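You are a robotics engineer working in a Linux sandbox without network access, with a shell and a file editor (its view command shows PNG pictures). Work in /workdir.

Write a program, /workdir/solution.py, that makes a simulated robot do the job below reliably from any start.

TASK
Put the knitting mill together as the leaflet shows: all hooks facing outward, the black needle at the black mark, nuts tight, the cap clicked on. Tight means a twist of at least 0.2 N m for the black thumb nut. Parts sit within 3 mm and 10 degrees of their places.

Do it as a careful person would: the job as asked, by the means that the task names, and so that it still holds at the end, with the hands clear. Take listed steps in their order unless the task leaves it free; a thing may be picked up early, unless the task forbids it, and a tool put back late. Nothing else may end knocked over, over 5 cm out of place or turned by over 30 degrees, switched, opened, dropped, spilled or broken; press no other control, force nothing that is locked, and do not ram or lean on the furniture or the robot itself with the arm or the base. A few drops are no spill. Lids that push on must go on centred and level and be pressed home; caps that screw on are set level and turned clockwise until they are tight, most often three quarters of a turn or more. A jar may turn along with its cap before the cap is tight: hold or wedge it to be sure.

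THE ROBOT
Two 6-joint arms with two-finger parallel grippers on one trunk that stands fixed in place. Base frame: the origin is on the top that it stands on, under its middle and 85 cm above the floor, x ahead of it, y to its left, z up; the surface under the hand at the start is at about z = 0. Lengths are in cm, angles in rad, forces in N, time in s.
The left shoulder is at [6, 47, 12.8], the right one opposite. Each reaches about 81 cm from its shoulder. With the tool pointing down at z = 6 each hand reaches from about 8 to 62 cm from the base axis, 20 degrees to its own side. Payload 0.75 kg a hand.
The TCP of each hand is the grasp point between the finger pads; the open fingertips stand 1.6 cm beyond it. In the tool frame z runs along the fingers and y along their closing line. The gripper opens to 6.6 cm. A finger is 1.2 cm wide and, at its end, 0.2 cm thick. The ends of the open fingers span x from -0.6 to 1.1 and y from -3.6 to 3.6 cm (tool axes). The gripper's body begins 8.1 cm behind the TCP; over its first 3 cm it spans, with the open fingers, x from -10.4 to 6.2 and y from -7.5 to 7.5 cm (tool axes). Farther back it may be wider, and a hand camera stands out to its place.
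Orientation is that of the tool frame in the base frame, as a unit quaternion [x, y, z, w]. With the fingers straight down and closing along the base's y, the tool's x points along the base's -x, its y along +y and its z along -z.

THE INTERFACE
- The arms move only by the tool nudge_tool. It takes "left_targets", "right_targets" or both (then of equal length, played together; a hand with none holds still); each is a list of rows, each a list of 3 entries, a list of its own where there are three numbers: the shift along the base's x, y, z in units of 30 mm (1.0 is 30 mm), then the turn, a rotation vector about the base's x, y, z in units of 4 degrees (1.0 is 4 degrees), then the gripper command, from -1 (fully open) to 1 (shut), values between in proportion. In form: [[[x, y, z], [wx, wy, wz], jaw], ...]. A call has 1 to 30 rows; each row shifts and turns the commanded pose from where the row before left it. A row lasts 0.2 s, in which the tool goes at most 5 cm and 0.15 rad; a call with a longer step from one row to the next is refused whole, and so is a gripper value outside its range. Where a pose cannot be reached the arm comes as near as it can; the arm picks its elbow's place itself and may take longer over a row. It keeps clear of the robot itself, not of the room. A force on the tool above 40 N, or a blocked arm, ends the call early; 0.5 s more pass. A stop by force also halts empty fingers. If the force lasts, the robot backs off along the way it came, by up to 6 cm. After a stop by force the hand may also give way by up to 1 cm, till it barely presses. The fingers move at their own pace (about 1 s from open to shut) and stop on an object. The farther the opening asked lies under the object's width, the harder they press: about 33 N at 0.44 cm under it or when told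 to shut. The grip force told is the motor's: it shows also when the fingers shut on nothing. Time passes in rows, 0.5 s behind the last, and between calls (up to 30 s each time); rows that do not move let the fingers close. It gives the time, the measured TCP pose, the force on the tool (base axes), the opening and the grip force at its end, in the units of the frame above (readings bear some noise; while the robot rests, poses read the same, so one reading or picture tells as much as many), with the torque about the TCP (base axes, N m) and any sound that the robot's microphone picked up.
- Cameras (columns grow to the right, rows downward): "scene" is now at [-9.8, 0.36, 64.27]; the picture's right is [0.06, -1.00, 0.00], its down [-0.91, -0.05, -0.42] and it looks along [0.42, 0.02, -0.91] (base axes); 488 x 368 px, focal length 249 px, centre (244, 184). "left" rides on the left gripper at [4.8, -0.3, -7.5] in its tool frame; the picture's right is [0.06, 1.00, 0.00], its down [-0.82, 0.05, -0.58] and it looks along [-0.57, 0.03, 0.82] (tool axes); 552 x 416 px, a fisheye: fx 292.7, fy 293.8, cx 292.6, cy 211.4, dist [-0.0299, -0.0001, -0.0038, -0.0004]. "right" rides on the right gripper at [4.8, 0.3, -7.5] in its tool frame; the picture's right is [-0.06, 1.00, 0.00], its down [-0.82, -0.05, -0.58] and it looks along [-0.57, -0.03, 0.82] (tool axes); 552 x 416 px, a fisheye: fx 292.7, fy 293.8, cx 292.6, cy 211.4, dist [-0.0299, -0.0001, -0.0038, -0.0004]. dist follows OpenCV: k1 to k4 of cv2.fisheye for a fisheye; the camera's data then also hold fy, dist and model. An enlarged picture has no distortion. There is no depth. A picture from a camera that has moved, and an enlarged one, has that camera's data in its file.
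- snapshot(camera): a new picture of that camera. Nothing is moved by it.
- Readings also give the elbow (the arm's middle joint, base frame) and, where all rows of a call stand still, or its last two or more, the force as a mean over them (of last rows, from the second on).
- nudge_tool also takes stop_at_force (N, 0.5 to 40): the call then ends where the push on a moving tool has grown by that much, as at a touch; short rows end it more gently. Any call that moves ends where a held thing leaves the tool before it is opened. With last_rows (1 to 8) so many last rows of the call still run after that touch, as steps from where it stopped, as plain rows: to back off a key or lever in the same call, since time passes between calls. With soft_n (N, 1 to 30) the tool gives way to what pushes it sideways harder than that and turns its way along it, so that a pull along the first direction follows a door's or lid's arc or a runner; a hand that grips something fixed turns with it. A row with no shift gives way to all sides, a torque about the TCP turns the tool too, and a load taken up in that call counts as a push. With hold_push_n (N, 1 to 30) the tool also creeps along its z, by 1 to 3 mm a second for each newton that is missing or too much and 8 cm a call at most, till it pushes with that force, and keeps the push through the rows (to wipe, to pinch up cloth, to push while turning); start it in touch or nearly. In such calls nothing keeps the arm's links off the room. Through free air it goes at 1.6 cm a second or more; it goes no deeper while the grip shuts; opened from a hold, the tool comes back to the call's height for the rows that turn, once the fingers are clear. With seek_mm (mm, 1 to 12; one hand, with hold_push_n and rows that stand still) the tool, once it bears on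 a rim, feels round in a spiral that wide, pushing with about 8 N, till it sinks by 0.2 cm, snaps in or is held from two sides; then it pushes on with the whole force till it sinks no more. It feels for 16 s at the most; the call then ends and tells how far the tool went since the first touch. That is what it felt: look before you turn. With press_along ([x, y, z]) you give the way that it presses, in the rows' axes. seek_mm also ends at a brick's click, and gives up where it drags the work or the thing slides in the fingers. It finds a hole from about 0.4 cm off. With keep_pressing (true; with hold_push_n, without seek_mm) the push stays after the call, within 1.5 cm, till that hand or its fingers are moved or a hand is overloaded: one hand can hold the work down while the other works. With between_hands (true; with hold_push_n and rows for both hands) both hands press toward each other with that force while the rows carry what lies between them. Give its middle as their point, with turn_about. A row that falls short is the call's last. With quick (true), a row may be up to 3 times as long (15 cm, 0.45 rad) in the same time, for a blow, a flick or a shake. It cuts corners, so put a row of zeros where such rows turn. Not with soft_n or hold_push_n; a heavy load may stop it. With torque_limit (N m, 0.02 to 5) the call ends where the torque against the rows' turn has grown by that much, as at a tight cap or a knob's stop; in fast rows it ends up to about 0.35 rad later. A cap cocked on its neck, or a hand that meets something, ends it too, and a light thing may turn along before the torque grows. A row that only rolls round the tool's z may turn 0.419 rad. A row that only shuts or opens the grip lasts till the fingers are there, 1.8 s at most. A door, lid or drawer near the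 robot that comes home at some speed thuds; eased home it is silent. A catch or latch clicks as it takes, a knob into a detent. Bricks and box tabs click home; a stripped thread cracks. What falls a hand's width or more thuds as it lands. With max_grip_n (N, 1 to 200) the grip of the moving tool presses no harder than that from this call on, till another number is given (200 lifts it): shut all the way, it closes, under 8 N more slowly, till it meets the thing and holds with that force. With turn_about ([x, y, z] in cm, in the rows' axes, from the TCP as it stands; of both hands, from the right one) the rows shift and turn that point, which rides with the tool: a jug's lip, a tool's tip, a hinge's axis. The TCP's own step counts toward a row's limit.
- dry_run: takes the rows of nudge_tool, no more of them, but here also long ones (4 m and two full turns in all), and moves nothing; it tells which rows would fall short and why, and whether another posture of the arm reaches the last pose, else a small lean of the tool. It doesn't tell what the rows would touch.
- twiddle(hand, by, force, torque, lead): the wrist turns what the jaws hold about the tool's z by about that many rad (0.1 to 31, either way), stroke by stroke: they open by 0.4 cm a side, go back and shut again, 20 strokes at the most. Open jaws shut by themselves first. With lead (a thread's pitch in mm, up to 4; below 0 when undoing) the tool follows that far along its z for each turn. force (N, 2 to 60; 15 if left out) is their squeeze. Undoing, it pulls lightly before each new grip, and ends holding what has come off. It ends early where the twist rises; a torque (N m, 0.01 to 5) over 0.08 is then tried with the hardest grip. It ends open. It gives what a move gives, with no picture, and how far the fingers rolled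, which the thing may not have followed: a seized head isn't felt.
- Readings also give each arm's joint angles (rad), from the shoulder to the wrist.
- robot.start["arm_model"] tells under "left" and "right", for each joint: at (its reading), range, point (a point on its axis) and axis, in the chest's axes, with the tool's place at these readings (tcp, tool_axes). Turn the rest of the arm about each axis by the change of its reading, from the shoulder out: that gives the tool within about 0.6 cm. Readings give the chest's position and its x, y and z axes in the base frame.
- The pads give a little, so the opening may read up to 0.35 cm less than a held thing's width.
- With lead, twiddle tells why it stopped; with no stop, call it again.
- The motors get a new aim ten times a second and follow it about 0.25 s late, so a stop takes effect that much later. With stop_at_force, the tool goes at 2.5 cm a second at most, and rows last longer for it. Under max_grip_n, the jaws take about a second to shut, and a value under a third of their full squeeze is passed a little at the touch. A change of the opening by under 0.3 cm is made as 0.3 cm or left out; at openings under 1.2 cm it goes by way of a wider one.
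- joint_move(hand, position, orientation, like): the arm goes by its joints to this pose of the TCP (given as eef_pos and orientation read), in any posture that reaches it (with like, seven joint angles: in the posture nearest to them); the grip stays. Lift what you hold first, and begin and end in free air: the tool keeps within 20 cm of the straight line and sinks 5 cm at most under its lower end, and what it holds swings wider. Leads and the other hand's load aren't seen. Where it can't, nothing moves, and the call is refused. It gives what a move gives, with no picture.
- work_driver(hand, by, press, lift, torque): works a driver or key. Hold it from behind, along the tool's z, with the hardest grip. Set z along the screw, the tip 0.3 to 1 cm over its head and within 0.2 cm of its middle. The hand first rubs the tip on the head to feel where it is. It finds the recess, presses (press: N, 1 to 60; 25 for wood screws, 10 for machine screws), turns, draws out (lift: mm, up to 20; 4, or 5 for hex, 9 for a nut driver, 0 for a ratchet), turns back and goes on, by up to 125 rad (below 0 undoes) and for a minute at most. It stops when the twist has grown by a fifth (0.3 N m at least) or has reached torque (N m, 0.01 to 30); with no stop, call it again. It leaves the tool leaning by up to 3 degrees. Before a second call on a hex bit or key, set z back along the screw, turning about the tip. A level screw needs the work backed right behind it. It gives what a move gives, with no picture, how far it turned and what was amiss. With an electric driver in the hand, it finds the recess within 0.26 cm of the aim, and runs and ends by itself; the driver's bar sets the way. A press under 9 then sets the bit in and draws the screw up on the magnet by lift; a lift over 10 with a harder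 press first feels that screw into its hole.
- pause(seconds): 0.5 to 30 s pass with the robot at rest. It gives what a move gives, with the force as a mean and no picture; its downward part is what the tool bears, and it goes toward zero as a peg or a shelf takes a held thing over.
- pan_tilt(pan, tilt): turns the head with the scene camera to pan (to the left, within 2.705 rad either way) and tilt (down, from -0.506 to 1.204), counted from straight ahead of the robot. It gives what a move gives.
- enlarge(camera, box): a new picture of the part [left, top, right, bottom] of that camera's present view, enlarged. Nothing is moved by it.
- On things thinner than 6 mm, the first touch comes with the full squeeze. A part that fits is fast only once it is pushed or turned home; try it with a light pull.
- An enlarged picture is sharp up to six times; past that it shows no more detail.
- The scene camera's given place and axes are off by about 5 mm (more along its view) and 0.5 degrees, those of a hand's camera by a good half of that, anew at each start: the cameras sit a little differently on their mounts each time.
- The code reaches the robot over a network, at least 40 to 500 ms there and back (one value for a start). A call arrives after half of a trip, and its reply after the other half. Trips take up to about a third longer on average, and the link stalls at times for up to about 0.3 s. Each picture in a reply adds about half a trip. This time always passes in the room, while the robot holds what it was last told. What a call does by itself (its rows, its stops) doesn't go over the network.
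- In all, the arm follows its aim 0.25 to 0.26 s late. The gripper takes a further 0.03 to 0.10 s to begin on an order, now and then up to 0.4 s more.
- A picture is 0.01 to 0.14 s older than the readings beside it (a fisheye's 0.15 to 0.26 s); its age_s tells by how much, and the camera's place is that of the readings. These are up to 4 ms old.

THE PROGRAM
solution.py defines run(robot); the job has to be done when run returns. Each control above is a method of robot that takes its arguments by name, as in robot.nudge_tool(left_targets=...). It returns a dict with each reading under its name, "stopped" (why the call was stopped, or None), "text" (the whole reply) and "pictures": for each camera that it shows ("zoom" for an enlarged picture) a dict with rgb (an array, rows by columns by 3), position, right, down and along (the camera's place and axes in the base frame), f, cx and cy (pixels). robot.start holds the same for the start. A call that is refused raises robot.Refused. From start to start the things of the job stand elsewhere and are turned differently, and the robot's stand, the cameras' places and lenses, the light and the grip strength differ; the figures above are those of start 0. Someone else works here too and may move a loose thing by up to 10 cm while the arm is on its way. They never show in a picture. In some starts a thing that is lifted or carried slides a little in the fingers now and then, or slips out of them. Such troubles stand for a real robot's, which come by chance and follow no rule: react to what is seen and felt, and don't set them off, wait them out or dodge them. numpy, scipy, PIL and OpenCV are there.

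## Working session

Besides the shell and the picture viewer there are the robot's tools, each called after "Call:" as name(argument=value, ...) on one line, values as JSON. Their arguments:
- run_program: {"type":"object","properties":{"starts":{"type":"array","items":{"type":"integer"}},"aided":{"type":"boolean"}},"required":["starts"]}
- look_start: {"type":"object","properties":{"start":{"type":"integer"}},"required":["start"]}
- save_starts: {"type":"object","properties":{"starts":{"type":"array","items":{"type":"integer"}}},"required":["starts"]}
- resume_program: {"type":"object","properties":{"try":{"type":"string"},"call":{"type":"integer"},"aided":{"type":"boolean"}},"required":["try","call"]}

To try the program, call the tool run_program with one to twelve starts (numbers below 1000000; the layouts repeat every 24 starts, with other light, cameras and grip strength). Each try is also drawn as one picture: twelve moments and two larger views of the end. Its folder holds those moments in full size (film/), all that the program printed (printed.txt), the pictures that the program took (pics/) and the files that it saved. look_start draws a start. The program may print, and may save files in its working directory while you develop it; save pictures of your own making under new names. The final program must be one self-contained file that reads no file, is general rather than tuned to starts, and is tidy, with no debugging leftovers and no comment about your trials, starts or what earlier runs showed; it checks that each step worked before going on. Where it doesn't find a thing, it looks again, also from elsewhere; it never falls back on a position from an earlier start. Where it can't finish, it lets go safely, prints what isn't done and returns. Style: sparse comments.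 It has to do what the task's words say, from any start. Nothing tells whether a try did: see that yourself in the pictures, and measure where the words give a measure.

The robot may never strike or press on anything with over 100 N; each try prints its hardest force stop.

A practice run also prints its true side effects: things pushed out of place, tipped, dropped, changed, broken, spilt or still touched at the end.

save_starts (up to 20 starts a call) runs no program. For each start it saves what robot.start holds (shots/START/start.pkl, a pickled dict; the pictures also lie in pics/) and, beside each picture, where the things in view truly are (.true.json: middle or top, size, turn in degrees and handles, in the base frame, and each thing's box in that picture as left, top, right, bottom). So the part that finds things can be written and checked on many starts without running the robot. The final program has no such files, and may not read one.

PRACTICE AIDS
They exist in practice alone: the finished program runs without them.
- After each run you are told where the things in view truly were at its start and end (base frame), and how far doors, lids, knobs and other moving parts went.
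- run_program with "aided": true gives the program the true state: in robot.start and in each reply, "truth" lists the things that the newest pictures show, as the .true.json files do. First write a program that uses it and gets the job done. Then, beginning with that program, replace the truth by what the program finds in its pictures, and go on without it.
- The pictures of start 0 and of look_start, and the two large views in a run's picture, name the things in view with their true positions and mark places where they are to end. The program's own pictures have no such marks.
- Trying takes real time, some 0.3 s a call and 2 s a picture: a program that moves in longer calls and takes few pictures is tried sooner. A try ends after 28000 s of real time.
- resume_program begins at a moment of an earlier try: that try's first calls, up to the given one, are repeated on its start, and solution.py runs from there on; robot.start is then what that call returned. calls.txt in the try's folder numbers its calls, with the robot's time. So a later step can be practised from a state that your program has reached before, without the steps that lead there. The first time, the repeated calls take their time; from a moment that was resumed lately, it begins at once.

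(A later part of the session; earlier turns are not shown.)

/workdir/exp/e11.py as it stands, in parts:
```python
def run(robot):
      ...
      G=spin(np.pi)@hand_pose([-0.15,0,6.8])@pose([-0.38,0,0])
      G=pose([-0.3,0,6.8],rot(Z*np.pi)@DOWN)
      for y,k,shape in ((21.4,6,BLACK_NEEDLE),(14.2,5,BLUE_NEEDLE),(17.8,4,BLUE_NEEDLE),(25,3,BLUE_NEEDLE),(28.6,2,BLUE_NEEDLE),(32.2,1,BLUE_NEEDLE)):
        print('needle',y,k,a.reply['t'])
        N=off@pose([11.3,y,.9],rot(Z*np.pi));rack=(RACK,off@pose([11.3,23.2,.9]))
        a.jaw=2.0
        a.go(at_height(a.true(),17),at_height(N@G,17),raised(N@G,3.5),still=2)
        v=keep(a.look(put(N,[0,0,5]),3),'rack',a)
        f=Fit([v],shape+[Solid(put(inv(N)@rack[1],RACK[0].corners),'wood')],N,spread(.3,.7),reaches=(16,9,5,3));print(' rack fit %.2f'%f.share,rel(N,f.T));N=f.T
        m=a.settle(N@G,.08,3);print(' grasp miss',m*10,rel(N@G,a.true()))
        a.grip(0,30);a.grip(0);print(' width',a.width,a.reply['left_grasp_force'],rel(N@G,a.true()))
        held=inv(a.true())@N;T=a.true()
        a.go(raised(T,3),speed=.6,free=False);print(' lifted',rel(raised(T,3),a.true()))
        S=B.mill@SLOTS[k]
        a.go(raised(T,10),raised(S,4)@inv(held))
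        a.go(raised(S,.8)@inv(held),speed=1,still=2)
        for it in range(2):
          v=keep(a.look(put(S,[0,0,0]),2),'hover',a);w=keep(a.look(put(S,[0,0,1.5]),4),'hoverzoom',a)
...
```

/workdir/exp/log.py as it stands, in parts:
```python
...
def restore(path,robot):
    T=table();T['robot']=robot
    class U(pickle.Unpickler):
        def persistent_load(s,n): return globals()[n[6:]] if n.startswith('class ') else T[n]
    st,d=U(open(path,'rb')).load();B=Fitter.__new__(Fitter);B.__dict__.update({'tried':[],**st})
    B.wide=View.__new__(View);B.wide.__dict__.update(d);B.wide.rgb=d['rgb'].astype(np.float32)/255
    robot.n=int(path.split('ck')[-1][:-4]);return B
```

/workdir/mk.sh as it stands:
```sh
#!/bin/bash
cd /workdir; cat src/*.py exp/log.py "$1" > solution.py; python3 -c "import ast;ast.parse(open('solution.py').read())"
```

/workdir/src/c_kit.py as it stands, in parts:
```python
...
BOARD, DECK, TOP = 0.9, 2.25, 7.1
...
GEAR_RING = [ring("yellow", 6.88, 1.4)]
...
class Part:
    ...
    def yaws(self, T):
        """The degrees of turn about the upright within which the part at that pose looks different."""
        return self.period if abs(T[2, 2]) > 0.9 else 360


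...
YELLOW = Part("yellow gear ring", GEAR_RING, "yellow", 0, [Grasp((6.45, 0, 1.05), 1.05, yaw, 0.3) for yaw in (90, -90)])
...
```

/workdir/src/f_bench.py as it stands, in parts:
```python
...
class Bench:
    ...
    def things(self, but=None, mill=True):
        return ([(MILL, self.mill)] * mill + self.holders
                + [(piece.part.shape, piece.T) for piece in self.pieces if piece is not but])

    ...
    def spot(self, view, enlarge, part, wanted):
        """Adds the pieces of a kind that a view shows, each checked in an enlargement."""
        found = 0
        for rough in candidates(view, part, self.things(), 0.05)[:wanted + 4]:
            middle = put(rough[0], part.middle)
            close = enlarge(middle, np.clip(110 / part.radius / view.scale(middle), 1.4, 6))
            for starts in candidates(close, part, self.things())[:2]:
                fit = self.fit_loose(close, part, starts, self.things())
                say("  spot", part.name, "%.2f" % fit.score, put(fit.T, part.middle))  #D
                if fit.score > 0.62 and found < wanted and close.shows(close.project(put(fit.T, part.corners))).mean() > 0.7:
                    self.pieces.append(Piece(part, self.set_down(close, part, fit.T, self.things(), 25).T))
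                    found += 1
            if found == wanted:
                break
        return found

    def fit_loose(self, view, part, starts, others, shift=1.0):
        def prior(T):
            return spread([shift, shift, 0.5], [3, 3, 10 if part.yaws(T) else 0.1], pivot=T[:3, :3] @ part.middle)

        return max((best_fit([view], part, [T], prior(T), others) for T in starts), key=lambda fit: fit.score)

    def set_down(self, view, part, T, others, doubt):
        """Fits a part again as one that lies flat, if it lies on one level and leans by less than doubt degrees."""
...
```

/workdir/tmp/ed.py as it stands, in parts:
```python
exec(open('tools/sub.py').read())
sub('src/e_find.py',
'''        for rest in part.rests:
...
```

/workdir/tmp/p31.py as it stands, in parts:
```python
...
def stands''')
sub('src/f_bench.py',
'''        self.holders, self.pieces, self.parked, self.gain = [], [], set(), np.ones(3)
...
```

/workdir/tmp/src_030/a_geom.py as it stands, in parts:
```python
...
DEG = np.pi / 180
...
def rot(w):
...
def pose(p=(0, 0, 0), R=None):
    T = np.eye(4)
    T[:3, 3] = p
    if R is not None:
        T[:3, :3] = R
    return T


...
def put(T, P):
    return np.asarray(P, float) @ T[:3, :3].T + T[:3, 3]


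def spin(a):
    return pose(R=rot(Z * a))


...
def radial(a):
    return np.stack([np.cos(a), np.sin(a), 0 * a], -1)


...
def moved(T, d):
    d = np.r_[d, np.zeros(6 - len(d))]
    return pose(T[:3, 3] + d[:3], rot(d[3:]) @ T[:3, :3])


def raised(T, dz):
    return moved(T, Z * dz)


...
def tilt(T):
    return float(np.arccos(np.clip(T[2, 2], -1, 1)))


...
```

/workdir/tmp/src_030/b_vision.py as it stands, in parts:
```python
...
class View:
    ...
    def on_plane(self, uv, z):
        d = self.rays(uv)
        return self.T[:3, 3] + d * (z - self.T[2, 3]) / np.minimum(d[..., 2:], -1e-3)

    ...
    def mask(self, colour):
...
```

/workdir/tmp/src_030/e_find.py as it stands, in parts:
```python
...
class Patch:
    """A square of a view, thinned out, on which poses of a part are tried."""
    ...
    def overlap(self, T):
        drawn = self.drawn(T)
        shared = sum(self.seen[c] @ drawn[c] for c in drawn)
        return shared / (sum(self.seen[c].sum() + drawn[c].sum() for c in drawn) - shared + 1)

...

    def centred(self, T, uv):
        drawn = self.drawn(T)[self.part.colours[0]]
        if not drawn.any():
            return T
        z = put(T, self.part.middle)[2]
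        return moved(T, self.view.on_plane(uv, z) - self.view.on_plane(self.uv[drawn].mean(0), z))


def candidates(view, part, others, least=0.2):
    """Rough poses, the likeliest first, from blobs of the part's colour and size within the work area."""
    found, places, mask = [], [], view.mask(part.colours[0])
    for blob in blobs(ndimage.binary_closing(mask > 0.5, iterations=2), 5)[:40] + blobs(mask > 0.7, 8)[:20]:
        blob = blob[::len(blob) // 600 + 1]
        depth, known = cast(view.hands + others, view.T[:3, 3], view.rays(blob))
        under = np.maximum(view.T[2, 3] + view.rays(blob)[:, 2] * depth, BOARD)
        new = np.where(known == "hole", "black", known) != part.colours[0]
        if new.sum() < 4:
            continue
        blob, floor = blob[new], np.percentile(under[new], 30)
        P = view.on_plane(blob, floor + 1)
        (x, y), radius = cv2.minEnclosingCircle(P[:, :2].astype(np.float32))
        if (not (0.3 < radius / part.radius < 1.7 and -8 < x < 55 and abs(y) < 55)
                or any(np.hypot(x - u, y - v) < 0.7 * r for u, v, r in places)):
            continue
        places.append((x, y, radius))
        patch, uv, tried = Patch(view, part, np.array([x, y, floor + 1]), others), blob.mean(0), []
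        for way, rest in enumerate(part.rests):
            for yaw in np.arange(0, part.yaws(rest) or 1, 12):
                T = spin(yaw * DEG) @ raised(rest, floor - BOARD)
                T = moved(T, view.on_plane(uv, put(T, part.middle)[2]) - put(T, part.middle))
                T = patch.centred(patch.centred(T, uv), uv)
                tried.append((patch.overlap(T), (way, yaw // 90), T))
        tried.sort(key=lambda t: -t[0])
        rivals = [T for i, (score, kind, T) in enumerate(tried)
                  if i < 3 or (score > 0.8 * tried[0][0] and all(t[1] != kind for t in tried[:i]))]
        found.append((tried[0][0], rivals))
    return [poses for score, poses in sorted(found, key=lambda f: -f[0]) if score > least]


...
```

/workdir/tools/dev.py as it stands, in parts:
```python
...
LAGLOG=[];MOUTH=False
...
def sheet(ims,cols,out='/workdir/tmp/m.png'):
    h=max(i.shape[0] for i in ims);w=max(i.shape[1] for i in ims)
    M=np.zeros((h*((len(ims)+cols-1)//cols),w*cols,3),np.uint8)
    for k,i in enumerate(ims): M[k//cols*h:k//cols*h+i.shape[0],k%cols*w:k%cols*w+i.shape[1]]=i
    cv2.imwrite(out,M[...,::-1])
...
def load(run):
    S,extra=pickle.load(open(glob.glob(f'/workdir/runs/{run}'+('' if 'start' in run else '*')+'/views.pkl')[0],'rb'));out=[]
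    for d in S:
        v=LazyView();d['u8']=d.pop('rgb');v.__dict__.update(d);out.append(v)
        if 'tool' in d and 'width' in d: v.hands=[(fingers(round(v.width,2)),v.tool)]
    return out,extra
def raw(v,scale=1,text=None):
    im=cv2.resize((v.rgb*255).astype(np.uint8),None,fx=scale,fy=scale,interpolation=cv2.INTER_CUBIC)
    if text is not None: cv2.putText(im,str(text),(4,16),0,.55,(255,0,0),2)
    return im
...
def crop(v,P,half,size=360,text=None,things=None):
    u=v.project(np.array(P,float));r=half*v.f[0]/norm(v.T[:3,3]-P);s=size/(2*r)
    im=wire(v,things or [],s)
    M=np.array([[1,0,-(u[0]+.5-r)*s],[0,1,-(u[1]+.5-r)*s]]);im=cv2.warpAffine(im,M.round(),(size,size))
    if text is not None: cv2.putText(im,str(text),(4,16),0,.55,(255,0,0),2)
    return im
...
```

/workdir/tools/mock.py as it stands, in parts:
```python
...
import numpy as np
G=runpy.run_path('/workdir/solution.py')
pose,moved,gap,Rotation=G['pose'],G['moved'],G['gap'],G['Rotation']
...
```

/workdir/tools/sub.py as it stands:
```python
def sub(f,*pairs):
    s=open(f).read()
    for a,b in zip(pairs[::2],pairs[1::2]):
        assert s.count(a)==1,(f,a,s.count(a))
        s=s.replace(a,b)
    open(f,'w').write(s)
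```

```bash
cd /workdir && cat > final.sh <<'EOF'
#!/bin/bash
cd /workdir; cat src/*.py | grep -v '  #D$' | cat -s > tmp/final_raw.py
python3 - <<'P'
import re
s=open('/workdir/tmp/final_raw.py').read()
s=re.sub(r'\n\n(?=(def |class |@functools|# -----))', '\n\n\n', s)
s=re.sub(r'(# -{20,}[^\n]*)\n\n\n', r'\1\n\n', s)
open('/workdir/solution.py','w').write(s.rstrip()+'\n')
P
python3 -c "import ast;ast.parse(open('solution.py').read())"; wc -l solution.py; grep -nE 'say\(|keep\(|LAGLOG|checkpoint|#D' solution.py
EOF
chmod +x final.sh; cat tools/dev.py; cat exp/drop.py; cat exp/e33.py | head -20; cat runs/036_start10/log.txt | tail -60 | cut -c1-170
```

```text
import pickle,sys,glob,json
from scipy.optimize import least_squares
LAGLOG=[];MOUTH=False
def say(*a): print(*a)
def keep(v,*a,**k): return v
def rel(A,Bt):
    D=inv(A)@Bt;return (np.r_[D[:3,3],rotvec(D[:3,:3])]*np.r_[[10]*3,[57.3]*3]).round(1)
def wrel(A,Bt): return (gap(A,Bt)*np.r_[[10]*3,[57.3]*3]).round(1)
for f in sorted(glob.glob('/workdir/src/*.py')): exec(open(f).read())
np.set_printoptions(precision=3, suppress=True, linewidth=200)
def oldviews(path):
    L=pickle.load(open(path,'rb'));out=[];last=None
    for n,k,r in L:
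        if 'left_eef_pos' in r: last=r
        if n in('snapshot','enlarge'):
            c=View(list(r['pictures'].values())[0]);c.name=k['camera'];c.r=last;c.zoom=n=='enlarge';c.hands=[];out.append(c)
    return L,out
def overlay(view,things,scale=3,box=None,fit=None):
    im=cv2.resize((view.rgb*255).clip(0,255).astype(np.uint8),None,fx=scale,fy=scale,interpolation=cv2.INTER_CUBIC)
    for i,(s,T) in enumerate(things):
        _,uv,*_=contour(view,s,T,view.hands+things[:i]+things[i+1:])
        for u in (uv+.5)*scale-.5: cv2.circle(im,tuple(np.round(u*16).astype(int)),10,(0,0,255),-1,cv2.LINE_AA,4)
    if box is not None: im=im[int(box[1]*scale):int(box[3]*scale),int(box[0]*scale):int(box[2]*scale)]
    return im
def sheet(ims,cols,out='/workdir/tmp/m.png'):
    h=max(i.shape[0] for i in ims);w=max(i.shape[1] for i in ims)
    M=np.zeros((h*((len(ims)+cols-1)//cols),w*cols,3),np.uint8)
    for k,i in enumerate(ims): M[k//cols*h:k//cols*h+i.shape[0],k%cols*w:k%cols*w+i.shape[1]]=i
    cv2.imwrite(out,M[...,::-1])
def ortho(view,z,xr,yr,res=40):
    xx,yy=np.meshgrid(np.arange(xr[1],xr[0],-1/res),np.arange(yr[1],yr[0],-1/res),indexing='ij')
    im=(view.sample(view.project(np.stack([xx,yy,0*xx+z],-1)))*255).astype(np.uint8)
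    for x in range(int(np.ceil(xr[0])),int(xr[1])+1):
        for y in range(int(np.ceil(yr[0])),int(yr[1])+1):
            cv2.circle(im,(int((yr[1]-y)*res),int((xr[1]-x)*res)),1,(0,0,255),-1)
    return im
def allsolids(shape): return [x for s in shape for x in [s]+list(s.holes)]
def refine(build,par,obs,fixed=(),rounds=3,reach=3,sig=0.3,quiet=False):
    """obs: list of dict(views,T,prior,others); build(par)->shape"""
    names=[k for k in par if k not in fixed];par=dict(par);par0=dict(par)
    for it in range(rounds):
        shape=build(par);S=allsolids(shape);C=np.concatenate([s.corners for s in S])
        dC=np.array([(np.concatenate([s.corners for s in allsolids(build({**par,k:par[k]+1e-3}))])-C)/1e-3 for k in names])
        PP=[];DD=[];o0=0
        for s in S:
            n=len(s.corners)
            for P,run in s.edges[:,:2]:
                v=s.corners-P;t=v@unit(run);on=np.linalg.norm(v-t[:,None]*unit(run),axis=1)<1e-4
                i=np.where(on&(t<0),t,-1e9).argmax();j=np.where(on&(t>0),t,1e9).argmin();w=-t[i]/(t[j]-t[i])
                PP.append(P);DD.append((1-w)*dC[:,o0+i]+w*dC[:,o0+j])
            o0+=n
        from scipy.spatial import cKDTree
        tree=cKDTree(PP);DD=np.array(DD);n=len(names)+1
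        H=np.diag([sig**-2]*(n-1)+[1.]);g=np.r_[[(par0[k]-par[k])/sig**2 for k in names],0];e2=0;ws=0
        for o in obs:
            o.setdefault('T0',o['T'])
            f=Fit(o['views'],shape,o['T0'],o['prior'],o.get('others',()),reaches=(reach+2,reach,reach),start=o['T']);o['T']=f.T;o['fit']=f
            if not hasattr(f,'found'): continue
            J=[];M=[];W=[]
            for view,local,target,normal,w,con in f.found:
                P=put(f.T,local);uv=view.project(P)
                G=1e3*np.stack([((view.project(P+1e-3*e)-uv)*normal).sum(1) for e in np.eye(3)],1)
                D=DD[tree.query(local)[1]]@f.T[:3,:3].T
                J.append(np.c_[np.einsum('nkj,nj->nk',D,G),con,G,np.cross(P-f.T[:3,3],G)]);m=((target-uv)*normal).sum(1)
                M.append(m);W.append(w/(1+(m/(reach/2.5))**2)**2)
            J=np.concatenate(J);M=np.concatenate(M);W=np.concatenate(W)
            A=J.T@(J*W[:,None]);b=J.T@(M*W);A[n:,n:]+=o['prior'];b[n:]+=o['prior']@gap(f.T,o['T0'])
            K=A[:n,n:]@np.linalg.inv(A[n:,n:]);H+=A[:n,:n]-K@A[n:,:n];g+=b[:n]-K@b[n:];e2+=W@M**2;ws+=W.sum()
        d=np.linalg.solve(H,g)
        for k,x in zip(names,d): par[k]+=x
        if not quiet: print('round',it,'rms %.3f'%np.sqrt(e2/ws),'bias px %.2f'%d[-1],'step %.3f'%abs(d[:-1]).max())
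    sd=np.sqrt(np.diag(np.linalg.inv(H)))
    print(', '.join('%s=%.3f(%.0f)'%(k,par[k],1000*s) for k,s in zip(names,sd)))
    return par
class LazyView(View):
    def __init__(s): pass
    def __getattr__(s,k):
        if k=='rgb':
            s.rgb=s.u8.astype(np.float32)/255;return s.rgb
        raise AttributeError(k)
def load(run):
    S,extra=pickle.load(open(glob.glob(f'/workdir/runs/{run}'+('' if 'start' in run else '*')+'/views.pkl')[0],'rb'));out=[]
    for d in S:
        v=LazyView();d['u8']=d.pop('rgb');v.__dict__.update(d);out.append(v)
        if 'tool' in d and 'width' in d: v.hands=[(fingers(round(v.width,2)),v.tool)]
    return out,extra
def raw(v,scale=1,text=None):
    im=cv2.resize((v.rgb*255).astype(np.uint8),None,fx=scale,fy=scale,interpolation=cv2.INTER_CUBIC)
    if text is not None: cv2.putText(im,str(text),(4,16),0,.55,(255,0,0),2)
    return im
class Par(dict): __getattr__=dict.__getitem__
def wire(view,things,scale=1,box=None,hidden=False,col=(0,0,255)):
    im=cv2.resize((view.rgb*255).clip(0,255).astype(np.uint8),None,fx=scale,fy=scale,interpolation=cv2.INTER_CUBIC)
    eye=view.T[:3,3]
    for shape,T in things:
        for s in shape:
            e=put(inv(T),eye);fr=(s.edges[:,2:]*(e-s.edges[:,0])[:,None]).sum(-1)>0
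            sharp=(s.edges[:,2]*s.edges[:,3]).sum(1)<.8
            P=put(T,np.concatenate([s.edges[(fr[:,0]!=fr[:,1])|(sharp&fr.any(1))][:,0],s.rims[:,0]]))
            d,_=cast(things,eye,unit(P-eye));ok=(d>np.linalg.norm(P-eye,axis=1)-.1)|hidden
            uv=view.project(P[ok]);uv=uv[view.shows(uv,0)]
            for u in (uv+.5)*scale-.5: cv2.circle(im,tuple(np.round(u*16).astype(int)),12,col,-1,cv2.LINE_AA,4)
    if box is not None: im=im[int(box[1]*scale):int(box[3]*scale),int(box[0]*scale):int(box[2]*scale)]
    return im
def triang(pairs):
    A=np.zeros((3,3));b=np.zeros(3)
    for v,uv in pairs:
        d=v.rays(np.array(uv,float));M=np.eye(3)-np.outer(d,d);A+=M;b+=M@v.T[:3,3]
    P=np.linalg.solve(A,b)
    return P,[round(norm(v.project(P)-uv),1) for v,uv in pairs]
def crop(v,P,half,size=360,text=None,things=None):
    u=v.project(np.array(P,float));r=half*v.f[0]/norm(v.T[:3,3]-P);s=size/(2*r)
    im=wire(v,things or [],s)
    M=np.array([[1,0,-(u[0]+.5-r)*s],[0,1,-(u[1]+.5-r)*s]]);im=cv2.warpAffine(im,M.round(),(size,size))
    if text is not None: cv2.putText(im,str(text),(4,16),0,.55,(255,0,0),2)
    return im
def uncrop(v,P,half,size,xy):
    u=v.project(np.array(P,float));r=half*v.f[0]/norm(v.T[:3,3]-P);s=size/(2*r)
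    o=np.round(-(u+.5-r)*s);return (np.array(xy)-o+.5)/s-.5
def sens(build,par,names):
    from scipy.spatial import cKDTree
    shape=build(par);S=allsolids(shape);C=np.concatenate([s.corners for s in S])
    dC=np.array([(np.concatenate([s.corners for s in allsolids(build({**par,k:par[k]+1e-3}))])-C)/1e-3 for k in names])
    PP=[];DD=[];o0=0
    for s in S:
        for P,run in s.edges[:,:2]:
            v=s.corners-P;t=v@unit(run);on=np.linalg.norm(v-t[:,None]*unit(run),axis=1)<1e-4
            i=np.where(on&(t<0),t,-1e9).argmax();j=np.where(on&(t>0),t,1e9).argmin();w=-t[i]/(t[j]-t[i])
            PP.append(P);DD.append((1-w)*dC[:,o0+i]+w*dC[:,o0+j])
        o0+=len(s.corners)
    return shape,cKDTree(PP),np.array(DD)
def refine_fixed(build,par,views,sig={},rounds=(12,8,5,3,2),others=lambda v:[]):
    """build(par,view)->shape in the views' frame"""
    names=[k for k in par if sig.get(k,.3)>0];par=dict(par);par0=dict(par);sg=np.array([sig.get(k,.3) for k in names])
    for reach in rounds:
        J=[];M=[];W=[]
        for v in views:
            shape,tree,DD=sens(lambda p:build(Par(p),v),par,names)
            P,uv,normal,own,beyond=contour(v,shape,np.eye(4),others(v))
            if not len(uv): continue
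            m,w,con=find_edges(v,uv,normal,own,beyond,reach)
            G=1e3*np.stack([((v.project(P+1e-3*e)-uv)*normal).sum(1) for e in np.eye(3)],1)
            J.append(np.c_[np.einsum('nkj,nj->nk',DD[tree.query(P)[1]],G),con*(v.dist is None),con*(v.dist is not None)]);M.append(m);W.append(w)
        J,M,W=map(np.concatenate,(J,M,W));d=np.zeros(J.shape[1])
        for sc in (reach,reach/2,reach/3):
            w=W/(1+((M-J@d)/sc)**2)**2
            H=J.T@(J*w[:,None])+np.diag(np.r_[sg**-2,4,4]);d=np.linalg.solve(H,J.T@(M*w)+np.r_[[par0[k]-par[k] for k in names]/sg**2,0,0])
        for k,x in zip(names,d): par[k]+=x
        print('reach',reach,'share %.2f'%(w.sum()/len(w)),'rms %.2f'%np.sqrt(w@(M-J@d)**2/w.sum()),'bloom',d[-2:])
    print(', '.join('%s=%.3f(%.0f)'%(k,par[k],1000*s) for k,s in zip(names,np.sqrt(np.diag(np.linalg.inv(H))))))
    return par
TRAVEL=Fitter.travel
def dropping(self,arm,end,load=None,but=None):
    if load is not None and self.plan is not None and DROPS.get(self.plan.piece.part.name):
        s=DROPS[self.plan.piece.part.name].pop(0)
        self.park(*(o for o in self.arms if o is not arm));self.parked.discard(arm)
        a,b,_=self.route(arm,arm.true(),end,load,but)
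        T=moved(a,gap(a,b)*s);arm.fly(a,T);say('== DROP',s,put(T@self.held,self.plan.piece.part.middle))
        arm.grip(min(OPEN,arm.width+0.6));arm.grip(0)
        raise Trouble('dropped')
    return TRAVEL(self,arm,end,load,but)
Fitter.travel=dropping
Fitter.open_seats=lambda self:[s for s in WANT if s not in [p.seat for p in self.pieces if p.home]]
def body(B,robot):
    setup(int(abs(robot.start['left_eef_pos'][0])*100))
    B.prepare()
    B.assemble()
    say('DONE',len(B.open_seats()),'t',robot.t,'calls',robot.n)
    B.scene();B.scene(B.mill[:3,3]+4*Z,4)
run=guarded(body)
WANT=SEATS[:1];DROPS={}
def setup(k): DROPS[YELLOW.name]=[(0.2,0.35,0.5,0.65,0.8)[k%5]]
TRAVEL=Fitter.travel
def dropping(self,arm,end,load=None,but=None):
    if load is not None and self.plan is not None and DROPS.get(self.plan.piece.part.name):
        s=DROPS[self.plan.piece.part.name].pop(0)
        self.park(*(o for o in self.arms if o is not arm));self.parked.discard(arm)
        a,b,_=self.route(arm,arm.true(),end,load,but)
        T=moved(a,gap(a,b)*s);arm.fly(a,T);say('== DROP',s,put(T@self.held,self.plan.piece.part.middle))
        arm.grip(min(OPEN,arm.width+0.6));arm.grip(0)
        raise Trouble('dropped')
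    return TRAVEL(self,arm,end,load,but)
Fitter.travel=dropping
Fitter.open_seats=lambda self:[s for s in WANT if s not in [p.seat for p in self.pieces if p.home]]
def body(B,robot):
    setup(int(abs(robot.start['left_eef_pos'][0])*100))
    B.prepare()
    B.assemble()
    say('DONE',len(B.open_seats()),'t',robot.t,'calls',robot.n)
    B.scene();B.scene(B.mill[:3,3]+4*Z,4)
   [141 scene]
   [142 scene]
   [143 scene]
   [144 scene]
   [145 scene]
   [146 scene]
   [147 scene]
   [148 scene]
   [149 scene]
   [150 scene]
   [151 scene]
   [152 scene]
   [153 scene]
   [154 scene]
   [155 scene]
   [156 scene]
   [157 scene]
   [158 scene]
  spot yellow gear ring 0.33 [26.39 14.43  2.35]
  spot yellow gear ring 0.35 [28.17 15.32  2.09]
!! no yellow gear ring is to be seen t 386.6 call 296 [[], []]
# ck seat 0 call 296
   [159 scene]
   [160 scene]
  track 0.60 [ 0.  0. -0.  0.  0.  0.]
   [161 scene]
   [162 scene]
  rack 0.53 [10.98 23.82] uuauuu
   [163 scene]
  rack 0.59 [ 11.05 -22.6 ] uuuuuu
   [164 scene]
   [165 scene]
  spot teal clamp ring 0.95 [ 24.71 -23.48   1.26]
   [166 scene]
  spot white crank wheel 0.83 [10.63 -2.18  4.17]
   [167 scene]
  spot red cap 0.92 [10.92 -8.83  1.42]
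   [168 scene]
  spot green yarn guide 0.94 [34.72 -6.95  0.98]
   [169 scene]
  spot black thumb nut 0.85 [10.74  9.79  1.79]
  spot black thumb nut 0.78 [10.67  4.57  2.04]
teal clamp ring [ 248.8 -240.9    8.7   -0.5   -0.2  130. ]
white crank wheel [108.8 -28.1   9.    0.3  -0.5 -89.5]
red cap [111.  -94.2   8.9  -0.1  -0.2  -0.1]
green yarn guide [ 364.3  -36.4   20.1  -25.1 -124.7  124.2]
black thumb nut [110.8  91.9   9.   -0.1  -0.   29.6]
black thumb nut [110.8  39.9   9.1  -0.    0.   29.7]
# ck seat 0 call 311
Traceback (most recent call last):
  File "solution.py", line 1884, in run
    try: body(B,robot)
         ~~~~^^^^^^^^^
  File "solution.py", line 1931, in body
    B.assemble()
    ~~~~~~~~~~^^
  File "solution.py", line 1823, in assemble
    raise Trouble(f"the {seat.part.name} could not be fitted")
<run_path>.Trouble: the yellow gear ring could not be fitted
```

```bash
cd /workdir && cat > tmp/lean0.py <<'EOF'
exec(open('/workdir/tools/dev.py').read())
A,ea=load('036_start10');B,eb=load('036_start6')
sheet([raw(A[26],1,'10/26'),raw(A[28],1,'10/28'),raw(A[59],1,'10/59'),raw(B[28],1,'6/28'),raw(B[30],1,'6/30')],3)
EOF
python3 tmp/lean0.py; grep -nE "DROP|!!|spot yellow|inspect|rival|==" runs/036_start6/log.txt | head -40; grep -nE "DROP|!!|spot yellow|inspect|rival|==" runs/036_start10/log.txt | head -20
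```

```text
11:  spot yellow gear ring 0.79 [26.42 36.46  1.43]
62:== 0 yellow gear ring left cost 0.38 t 125.7 call 50  yaw/lean [(-30, 5), (-130, 0)]
64:  inspect 0.82 0.53 0.99 [-3.4 -1.5  4.7 -0.3  0.3  0. ]
69:== DROP 0.8 [26.85  7.32 10.38]
70:!! dropped t 147.7 call 60 [[], []]
140:  spot yellow gear ring 0.19 [28.8   9.8   1.69]
141:  spot yellow gear ring 0.19 [28.26  6.59  3.46]
142:  spot yellow gear ring 0.31 [30.49 11.06  1.56]
143:  spot yellow gear ring 0.40 [30.43 10.68  1.61]
144:  spot yellow gear ring 0.29 [29.95 11.59  1.61]
145:!! no yellow gear ring is to be seen t 266.9 call 153 [[], []]
215:  spot yellow gear ring 0.19 [28.36  9.88  1.62]
216:  spot yellow gear ring 0.19 [28.21  9.75  1.67]
217:  spot yellow gear ring 0.17 [28.29  6.78  3.25]
218:  spot yellow gear ring 0.18 [27.95  6.85  3.4 ]
219:  spot yellow gear ring 0.29 [30.22 11.07  1.53]
220:  spot yellow gear ring 0.39 [30.62 10.28  1.62]
221:  spot yellow gear ring 0.31 [30.1  11.27  1.61]
222:!! no yellow gear ring is to be seen t 391.0 call 244 [[], []]
294:  spot yellow gear ring 0.00 [56.32 13.93  1.6 ]
295:  spot yellow gear ring 0.20 [28.47 10.    1.62]
296:  spot yellow gear ring 0.19 [28.76  9.88  1.77]
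297:  spot yellow gear ring 0.16 [27.75 12.07  1.58]
298:  spot yellow gear ring 0.18 [28.26  6.67  3.49]
299:  spot yellow gear ring 0.70 [31.84  7.28  1.51]
300:  spot yellow gear ring 0.43 [30.93  8.4   1.44]
301:  spot yellow gear ring 0.30 [29.91 11.39  1.58]
302:  spot yellow gear ring 0.28 [30.32 11.15  1.59]
303:  spot yellow gear ring 0.30 [29.26 11.7   1.77]
304:!! no yellow gear ring is to be seen t 518.1 call 339 [[], []]
378:  spot yellow gear ring 0.20 [28.27  9.87  1.65]
379:  spot yellow gear ring 0.20 [28.26  9.8   1.63]
380:  spot yellow gear ring 0.18 [28.3   7.03  3.21]
381:  spot yellow gear ring 0.76 [32.31  7.16  1.52]
382:  spot yellow gear ring 0.27 [30.59  9.49  1.47]
383:  spot yellow gear ring 0.29 [30.47 10.91  1.6 ]
384:  spot yellow gear ring 0.36 [30.76 10.43  1.67]
385:!! no yellow gear ring is to be seen t 644.3 call 433 [[], []]
9:  spot yellow gear ring 0.86 [29.53 29.8   1.83]
59:== 0 yellow gear ring left cost 0.28 t 104.0 call 48  yaw/lean [(-50, 0), (-130, 0)]
61:  inspect 0.78 0.43 0.94 [ 2.   0.5 -1.4 -0.3  0.3 -0. ]
66:== DROP 0.65 [27.17 10.8  10.21]
67:!! dropped t 122.4 call 58 [[], []]
118:  spot yellow gear ring 0.39 [ 29.75 -56.81   1.81]
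119:  spot yellow gear ring 0.66 [28.61  9.44  1.93]
120:== 0 yellow gear ring left cost 0.31 t 165.0 call 107  yaw/lean [(-50, 5), (-10, 0)]
122:  inspect 0.37 0.12 0.60 [-7.5  6.9  8.2  3.4 -7.  -0.1]
123:!! the yellow gear ring is not where it was t 170.3 call 109 [[], []]
174:  spot yellow gear ring 0.34 [26.19 14.05  2.34]
175:  spot yellow gear ring 0.35 [28.51 14.92  2.04]
176:  spot yellow gear ring 0.25 [29.36 12.04  1.43]
177:  spot yellow gear ring 0.32 [28.41 15.03  2.08]
178:  spot yellow gear ring 0.33 [28.17 15.01  2.23]
179:  spot yellow gear ring 0.34 [27.83 15.03  2.45]
180:!! no yellow gear ring is to be seen t 239.7 call 174 [[], []]
231:  spot yellow gear ring 0.35 [26.51 14.08  2.16]
232:  spot yellow gear ring 0.35 [28.46 14.99  2.2 ]
233:!! no yellow gear ring is to be seen t 314.3 call 235 [[], []]
```

View /workdir/tmp/m.png

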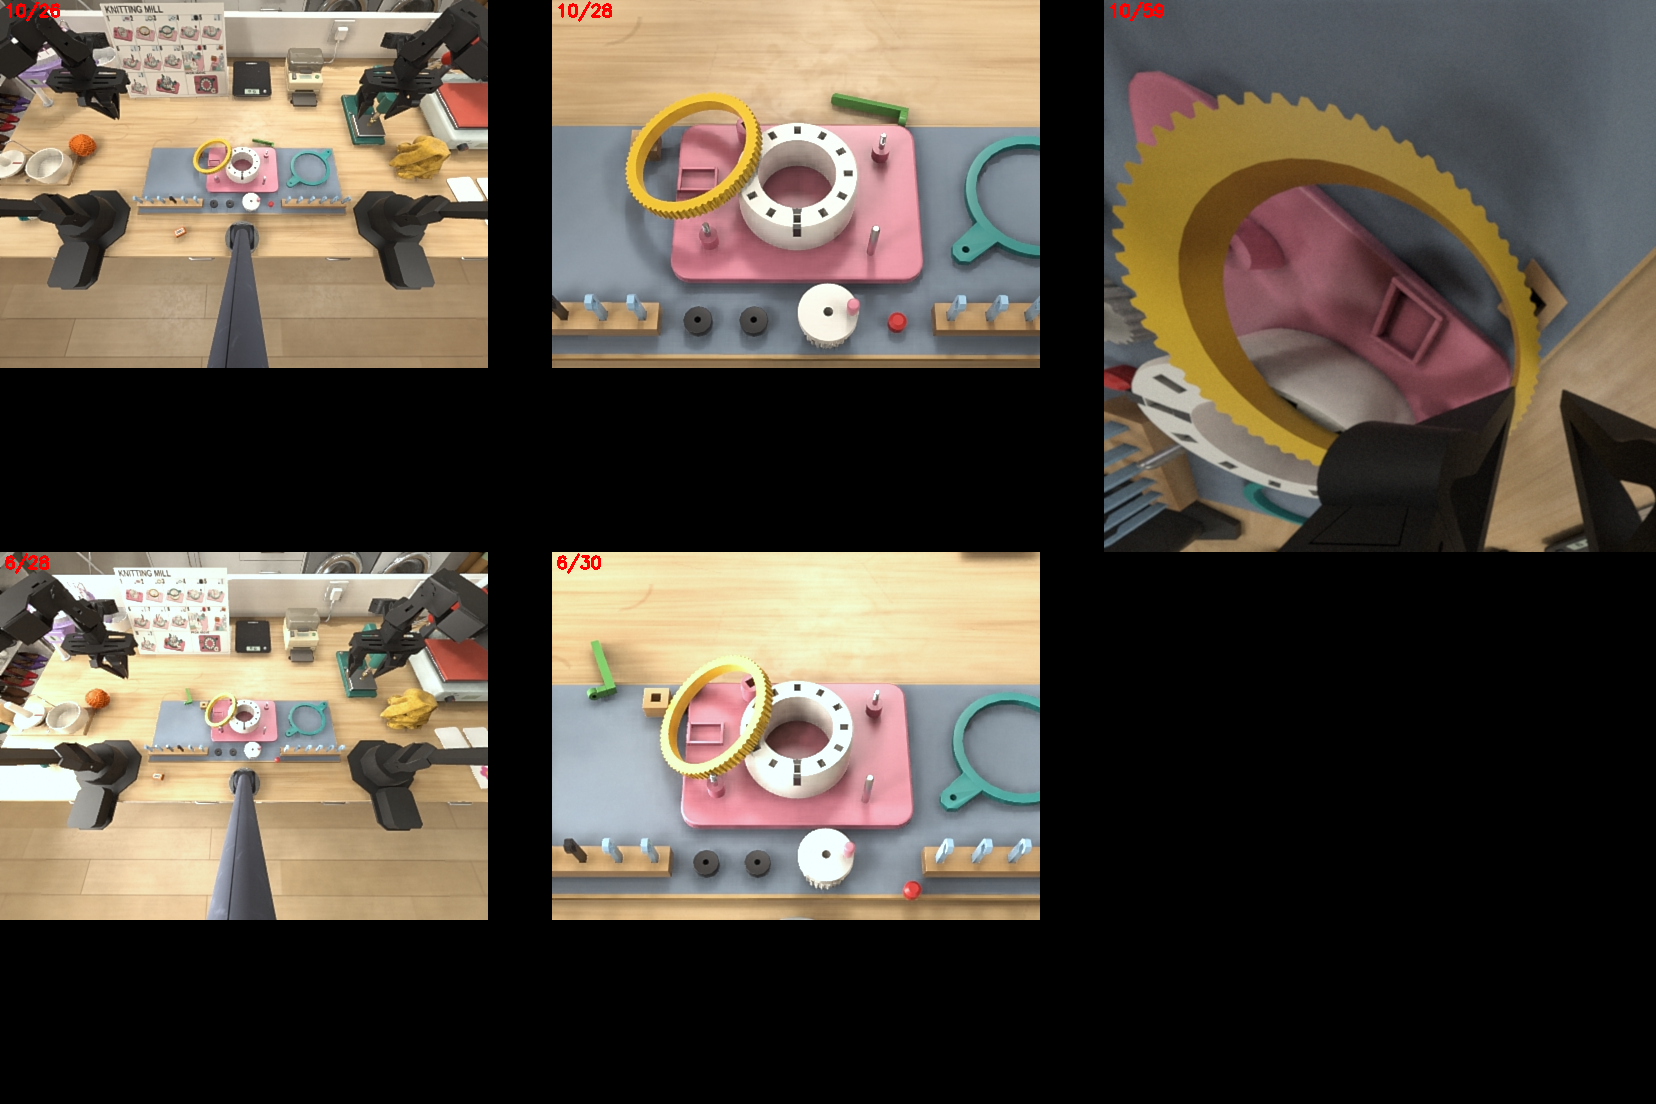

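```bash
cd /workdir && cat tmp/plan2.py tools/sub.py; ls runs/036_start10/*.pkl runs/036_start6/*.pkl; sed -n 66,80p runs/036_start10/log.txt | cut -c1-150
```

```text
exec(open('tools/dev.py').read())
exec(open('exp/log.py').read())
import time
class R:
    n=0
    def dry_run(s,**k): return dict(text='')
for run in sys.argv[1:]:
    ck=sorted(glob.glob(f'runs/{run}/ck*.pkl'),key=lambda f:int(f.split('ck')[-1][:-4]))[0]
    B=restore(ck,R());out=[];t0=time.time()
    for k,seat in enumerate(SEATS):
        for n in range(4):
            try: p=B.choose(seat)
            except Exception as e: out.append(f'{k}:FAIL {e}');break
            T0,T1=p.start@p.grasp.T,B.mill@p.seat.T@p.turn@p.grasp.T
            out.append('%d%s:%.1f'%(k,p.arm.side[0],p.cost)+('' if k<18 else str([(round(heading(-T[:3,0])/DEG),round(180-tilt(T)/DEG)) for T in (T0,T1)]))+'*'*(p.seat is not seat))
            pc=p.piece;pc.T=B.mill@p.seat.T@p.turn;pc.holder=MILL if p.seat.T[2,3]>BOARD+1 else RACK if p.seat.entry else None
            if p.seat is seat: pc.seat=seat;break
    print(run,' '.join(out),'%.0fs'%(time.time()-t0),flush=True)
def sub(f,*pairs):
    s=open(f).read()
    for a,b in zip(pairs[::2],pairs[1::2]):
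        assert s.count(a)==1,(f,a,s.count(a))
        s=s.replace(a,b)
    open(f,'w').write(s)
runs/036_start10/ck109.pkl
runs/036_start10/ck124.pkl
runs/036_start10/ck174.pkl
runs/036_start10/ck189.pkl
runs/036_start10/ck235.pkl
runs/036_start10/ck250.pkl
runs/036_start10/ck296.pkl
runs/036_start10/ck311.pkl
runs/036_start10/ck48.pkl
runs/036_start10/ck58.pkl
runs/036_start10/ck73.pkl
runs/036_start10/lag.pkl
runs/036_start10/views.pkl
runs/036_start6/ck153.pkl
runs/036_start6/ck172.pkl
runs/036_start6/ck244.pkl
runs/036_start6/ck264.pkl
runs/036_start6/ck339.pkl
runs/036_start6/ck360.pkl
runs/036_start6/ck433.pkl
runs/036_start6/ck453.pkl
runs/036_start6/ck50.pkl
runs/036_start6/ck60.pkl
runs/036_start6/ck81.pkl
runs/036_start6/lag.pkl
runs/036_start6/views.pkl
== DROP 0.65 [27.17 10.8  10.21]
!! dropped t 122.4 call 58 [[], []]
# ck seat 0 call 58
   [26 scene]
   [27 scene]
  track 0.60 [ 0.1  0.  -0.   0.   0.   0. ]
   [28 scene]
   [29 scene]
  rack 0.53 [10.98 23.82] uuauuu
   [30 scene]
  rack 0.60 [ 11.05 -22.6 ] uuuuuu
   [31 scene]
   [32 scene]
  spot teal clamp ring 0.95 [ 24.72 -23.49   1.25]
   [33 scene]
```

```bash
cd /workdir && cp -r src tmp/src_036 && python3 - <<'EOF'
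exec(open('tools/sub.py').read())
sub('src/e_find.py',
'''    def centred(self, T, uv):
        drawn = self.drawn(T)[self.part.colours[0]]
        if not drawn.any():
            return T
        z = put(T, self.part.middle)[2]
        return moved(T, self.view.on_plane(uv, z) - self.view.on_plane(self.uv[drawn].mean(0), z))
''',
'''    def rated(self, T, floor, uv):
        """The overlap and pose of the part, turned as T, when it rests at that height and shows about uv."""
        T = raised(T, floor - put(T, self.part.corners)[:, 2].min())
        middle = put(T, self.part.middle)
        goal = self.view.on_plane(uv, middle[2])
        T = moved(T, goal - middle)
        for _ in range(2):
            drawn = self.drawn(T)[self.part.colours[0]]
            if drawn.any():
                T = moved(T, goal - self.view.on_plane(self.uv[drawn].mean(0), middle[2]))
        return self.overlap(T), T
''',
'''def candidates(view, part, others, least=0.2):
    """Rough poses, the likeliest first, from blobs of the part's colour and size within the work area."""
''','''def candidates(view, part, others, least=0.2, leans=(15, 30)):
    """Rough poses, the likeliest first, from blobs of the part's colour and size within the work area."""
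''',
'''        patch, uv, tried = Patch(view, part, np.array([x, y, floor + 1]), others), blob.mean(0), []
        for way, rest in enumerate(part.rests):
            for yaw in np.arange(0, part.yaws(rest) or 1, 12):
                T = spin(yaw * DEG) @ raised(rest, floor - BOARD)
                T = moved(T, view.on_plane(uv, put(T, part.middle)[2]) - put(T, part.middle))
                T = patch.centred(patch.centred(T, uv), uv)
                tried.append((patch.overlap(T), (way, yaw // 90), T))
        tried.sort(key=lambda t: -t[0])
        rivals = [T for i, (score, kind, T) in enumerate(tried)
                  if i < 3 or (score > 0.8 * tried[0][0] and all(t[1] != kind for t in tried[:i]))]
''','''        patch, uv = Patch(view, part, np.array([x, y, floor + 1]), others), blob.mean(0)
        tried = [(*patch.rated(spin(yaw * DEG) @ rest, floor, uv), (way, yaw // 90))
                 for way, rest in enumerate(part.rests) for yaw in np.arange(0, part.yaws(rest) or 1, 12)]
        score, flat, _ = max(tried, key=lambda t: t[0])
        if score < 0.55 and part.radius > 3:
            tried += [(*patch.rated(pose(R=rot(radial(way * DEG) * lean * DEG)) @ flat, floor, uv), "leaning")
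                      for lean in leans for way in range(0, 360, 30)]
        tried.sort(key=lambda t: -t[0])
        rivals = [T for i, (score, T, kind) in enumerate(tried)
                  if i < 3 or (score > 0.8 * tried[0][0] and all(t[2] != kind for t in tried[:i]))]
''')
sub('src/f_bench.py','candidates(view, part, self.things(), 0.05)','candidates(view, part, self.things(), 0.05, ())')
EOF
cat > tmp/lean1.py <<'EOF'
exec(open('/workdir/tools/dev.py').read())
exec(open('/workdir/exp/log.py').read())
import time
class R: n=0
ims=[]
for run,ck,ids in (('036_start10',73,(26,28,31,59)),('036_start6',81,(28,30))):
    V,_=load(run);B=restore(f'runs/{run}/ck{ck}.pkl',R())
    for i in ids:
        v=V[i];t=time.time()
        C=candidates(v,YELLOW,B.things(),0.05)
        print(run,i,len(C),'%.1fs'%(time.time()-t))
        for st in C[:1]:
            f=B.fit_loose(v,YELLOW,st,B.things())
            g=B.set_down(v,YELLOW,f.T,B.things(),25)
            print('   starts',[(put(T,YELLOW.middle).round(1),round(tilt(T)/DEG)) for T in st],'\n   fit %.2f'%f.score,put(f.T,YELLOW.middle),tilt(f.T)/DEG,'down %.2f'%g.score,put(g.T,YELLOW.middle),tilt(g.T)/DEG)
            ims.append(crop(v,put(g.T,YELLOW.middle),10,400,i,[(GEAR_RING,g.T)]))
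sheet(ims,3)
EOF
python3 tmp/lean1.py
```

```text
036_start10 26 1 0.2s
   starts [(array([27.5, 11.4,  4.9]), 30), (array([28.3, 10.4,  3.4]), 15), (array([28.4, 10.5,  3.4]), 15)] 
   fit 0.82 [27.03 11.    5.2 ] 20.173597909829816 down 0.86 [26.94 10.94  5.37] 18.99918607285511
036_start10 28 1 0.2s
   starts [(array([27.2, 11.1,  4.9]), 30), (array([26.8, 10.7,  4.9]), 30), (array([27.3, 11. ,  4.9]), 30)] 
   fit 0.91 [26.3  10.71  6.37] 19.818540955719858 down 0.91 [26.15 10.66  6.61] 19.93303510514768
036_start10 31 1 0.2s
   starts [(array([27.2, 11.1,  4.9]), 30), (array([26.7, 10.7,  4.9]), 30), (array([27.3, 11.1,  4.9]), 30)] 
   fit 0.87 [26.44 10.75  6.15] 19.811978850032013 down 0.84 [26.34 10.71  6.31] 19.90259710222733
036_start10 59 2 0.3s
   starts [(array([23.4, 20.8,  4.9]), 30), (array([24.4, 21.5,  4.9]), 30), (array([23.5, 21. ,  4.9]), 30)] 
   fit 0.02 [23.13 20.73  4.98] 30.102779585250342 down 0.01 [23.02 20.75  4.78] 29.25708994196613
036_start6 28 6 1.9s
   starts [(array([49. , 40.1,  4.9]), 30), (array([49.1, 39.9,  4.9]), 30), (array([49.1, 40. ,  4.9]), 30)] 
   fit 0.32 [48.91 40.25  4.93] 33.05673629060336 down 0.35 [48.84 40.27  4.8 ] 35.777413136112536
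036_start6 30 4 0.7s
   starts [(array([43.2, -5.2,  4.9]), 30), (array([43.1, -5.3,  4.9]), 30), (array([43.2, -5.1,  4.9]), 30)] 
   fit 0.11 [42.86 -4.98  4.87] 28.96452740871334 down 0.11 [42.86 -5.    4.88] 28.400517769309555
```

```bash
cd /workdir && cat > tmp/lean2.py <<'EOF'
exec(open('/workdir/tools/dev.py').read())
exec(open('/workdir/exp/log.py').read())
class R: n=0
V,_=load('036_start6');B=restore(f'runs/036_start6/ck81.pkl',R())
ims=[]
for i in (28,30):
    v=V[i];m=v.mask('yellow');ims+=[raw(v,1.5),cv2.resize(np.dstack([m*255]*3).astype(np.uint8),None,fx=1.5,fy=1.5)]
    for st in candidates(v,YELLOW,B.things(),0.0):
        print(i,put(st[0],YELLOW.middle),tilt(st[0])/DEG)
sheet(ims,2)
v=V[30]
h=cv2.cvtColor(v.rgb,cv2.COLOR_RGB2HSV)
for x,y in ((130,130),(150,112),(200,120),(215,150),(180,205),(150,218),(120,170),(300,60),(100,40)): print((x,y),v.rgb[y,x],h[y,x])
EOF
python3 tmp/lean2.py
```

```text
28 [49.03 40.08  4.95] 29.99999999999999
28 [46.69 42.18  4.95] 29.99999999999999
28 [47.9  32.11  4.95] 29.99999999999999
28 [41.85 -3.37  4.95] 29.99999999999999
28 [40.65 51.49  4.95] 29.99999999999999
28 [32.13  8.73  4.95] 29.99999999999999
28 [21.87  6.46  6.3 ] 29.99999999999999
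28 [35.44 21.67  4.95] 29.99999999999999
28 [16.81 49.85  4.95] 29.99999999999999
30 [43.16 -5.23  4.95] 29.99999999999999
30 [40.4  -3.07  4.95] 29.99999999999999
30 [48.89 -2.12  4.95] 29.99999999999999
30 [29.74  9.51  4.95] 29.99999999999999
(130, 130) [0.88 0.78 0.54] [42.07  0.39  0.88]
(150, 112) [0.95 0.91 0.7 ] [50.77  0.27  0.95]
(200, 120) [0.96 1.   0.79] [72.22  0.21  1.  ]
(215, 150) [0.6  0.44 0.13] [39.67  0.79  0.6 ]
(180, 205) [0.83 0.7  0.31] [45.45  0.63  0.83]
(150, 218) [0.96 1.   0.82] [74.04  0.18  1.  ]
(120, 170) [0.79 0.54 0.17] [35.7   0.79  0.79]
(300, 60) [0.96 0.95 0.77] [57.5   0.2   0.96]
(100, 40) [0.96 0.81 0.6 ] [35.87  0.38  0.96]
```

View /workdir/tmp/m.png

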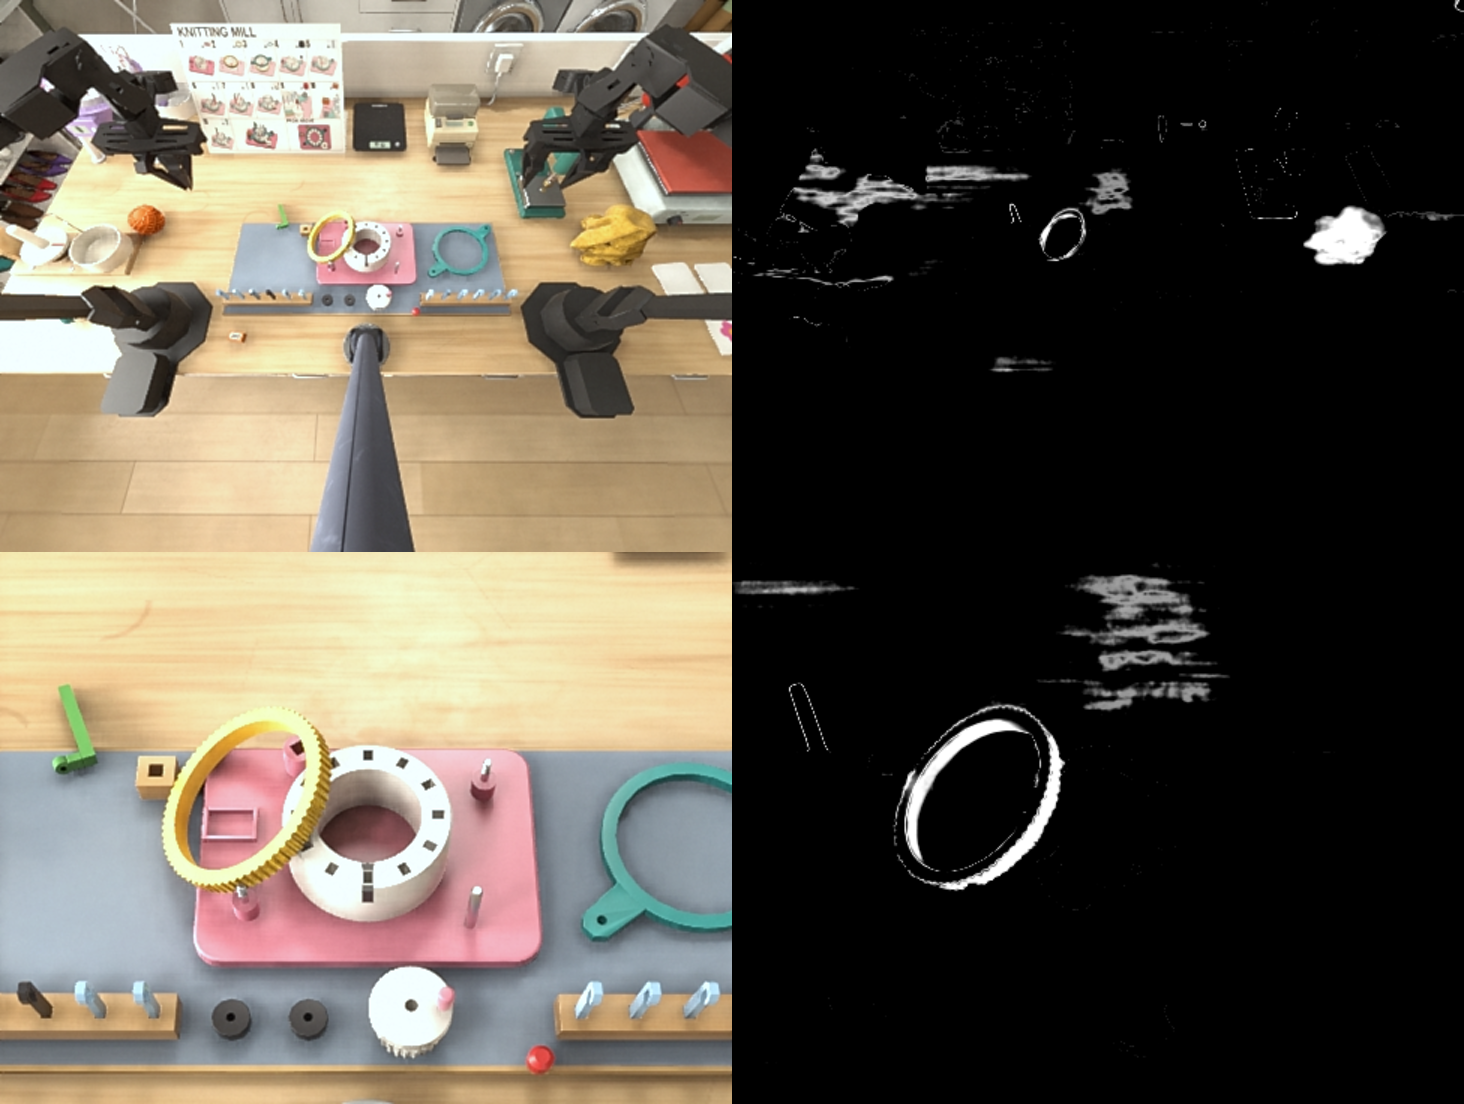

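```bash
cd /workdir && ./mk.sh exp/e33.py && cat tmp/dr.sh
```

```text
#!/bin/bash
cd /workdir; for d in runs/$1_start*; do echo "--- $d"; awk '/^== DROP/{f=1} f' $d/log.txt | grep -E "^==|check|!!|inspect|rival|DONE|Error|track|wiggle|stuck|spot $2" | sed -E 's/ \[\[.*//' | cut -c1-120 | head -${3:-14}; done
```

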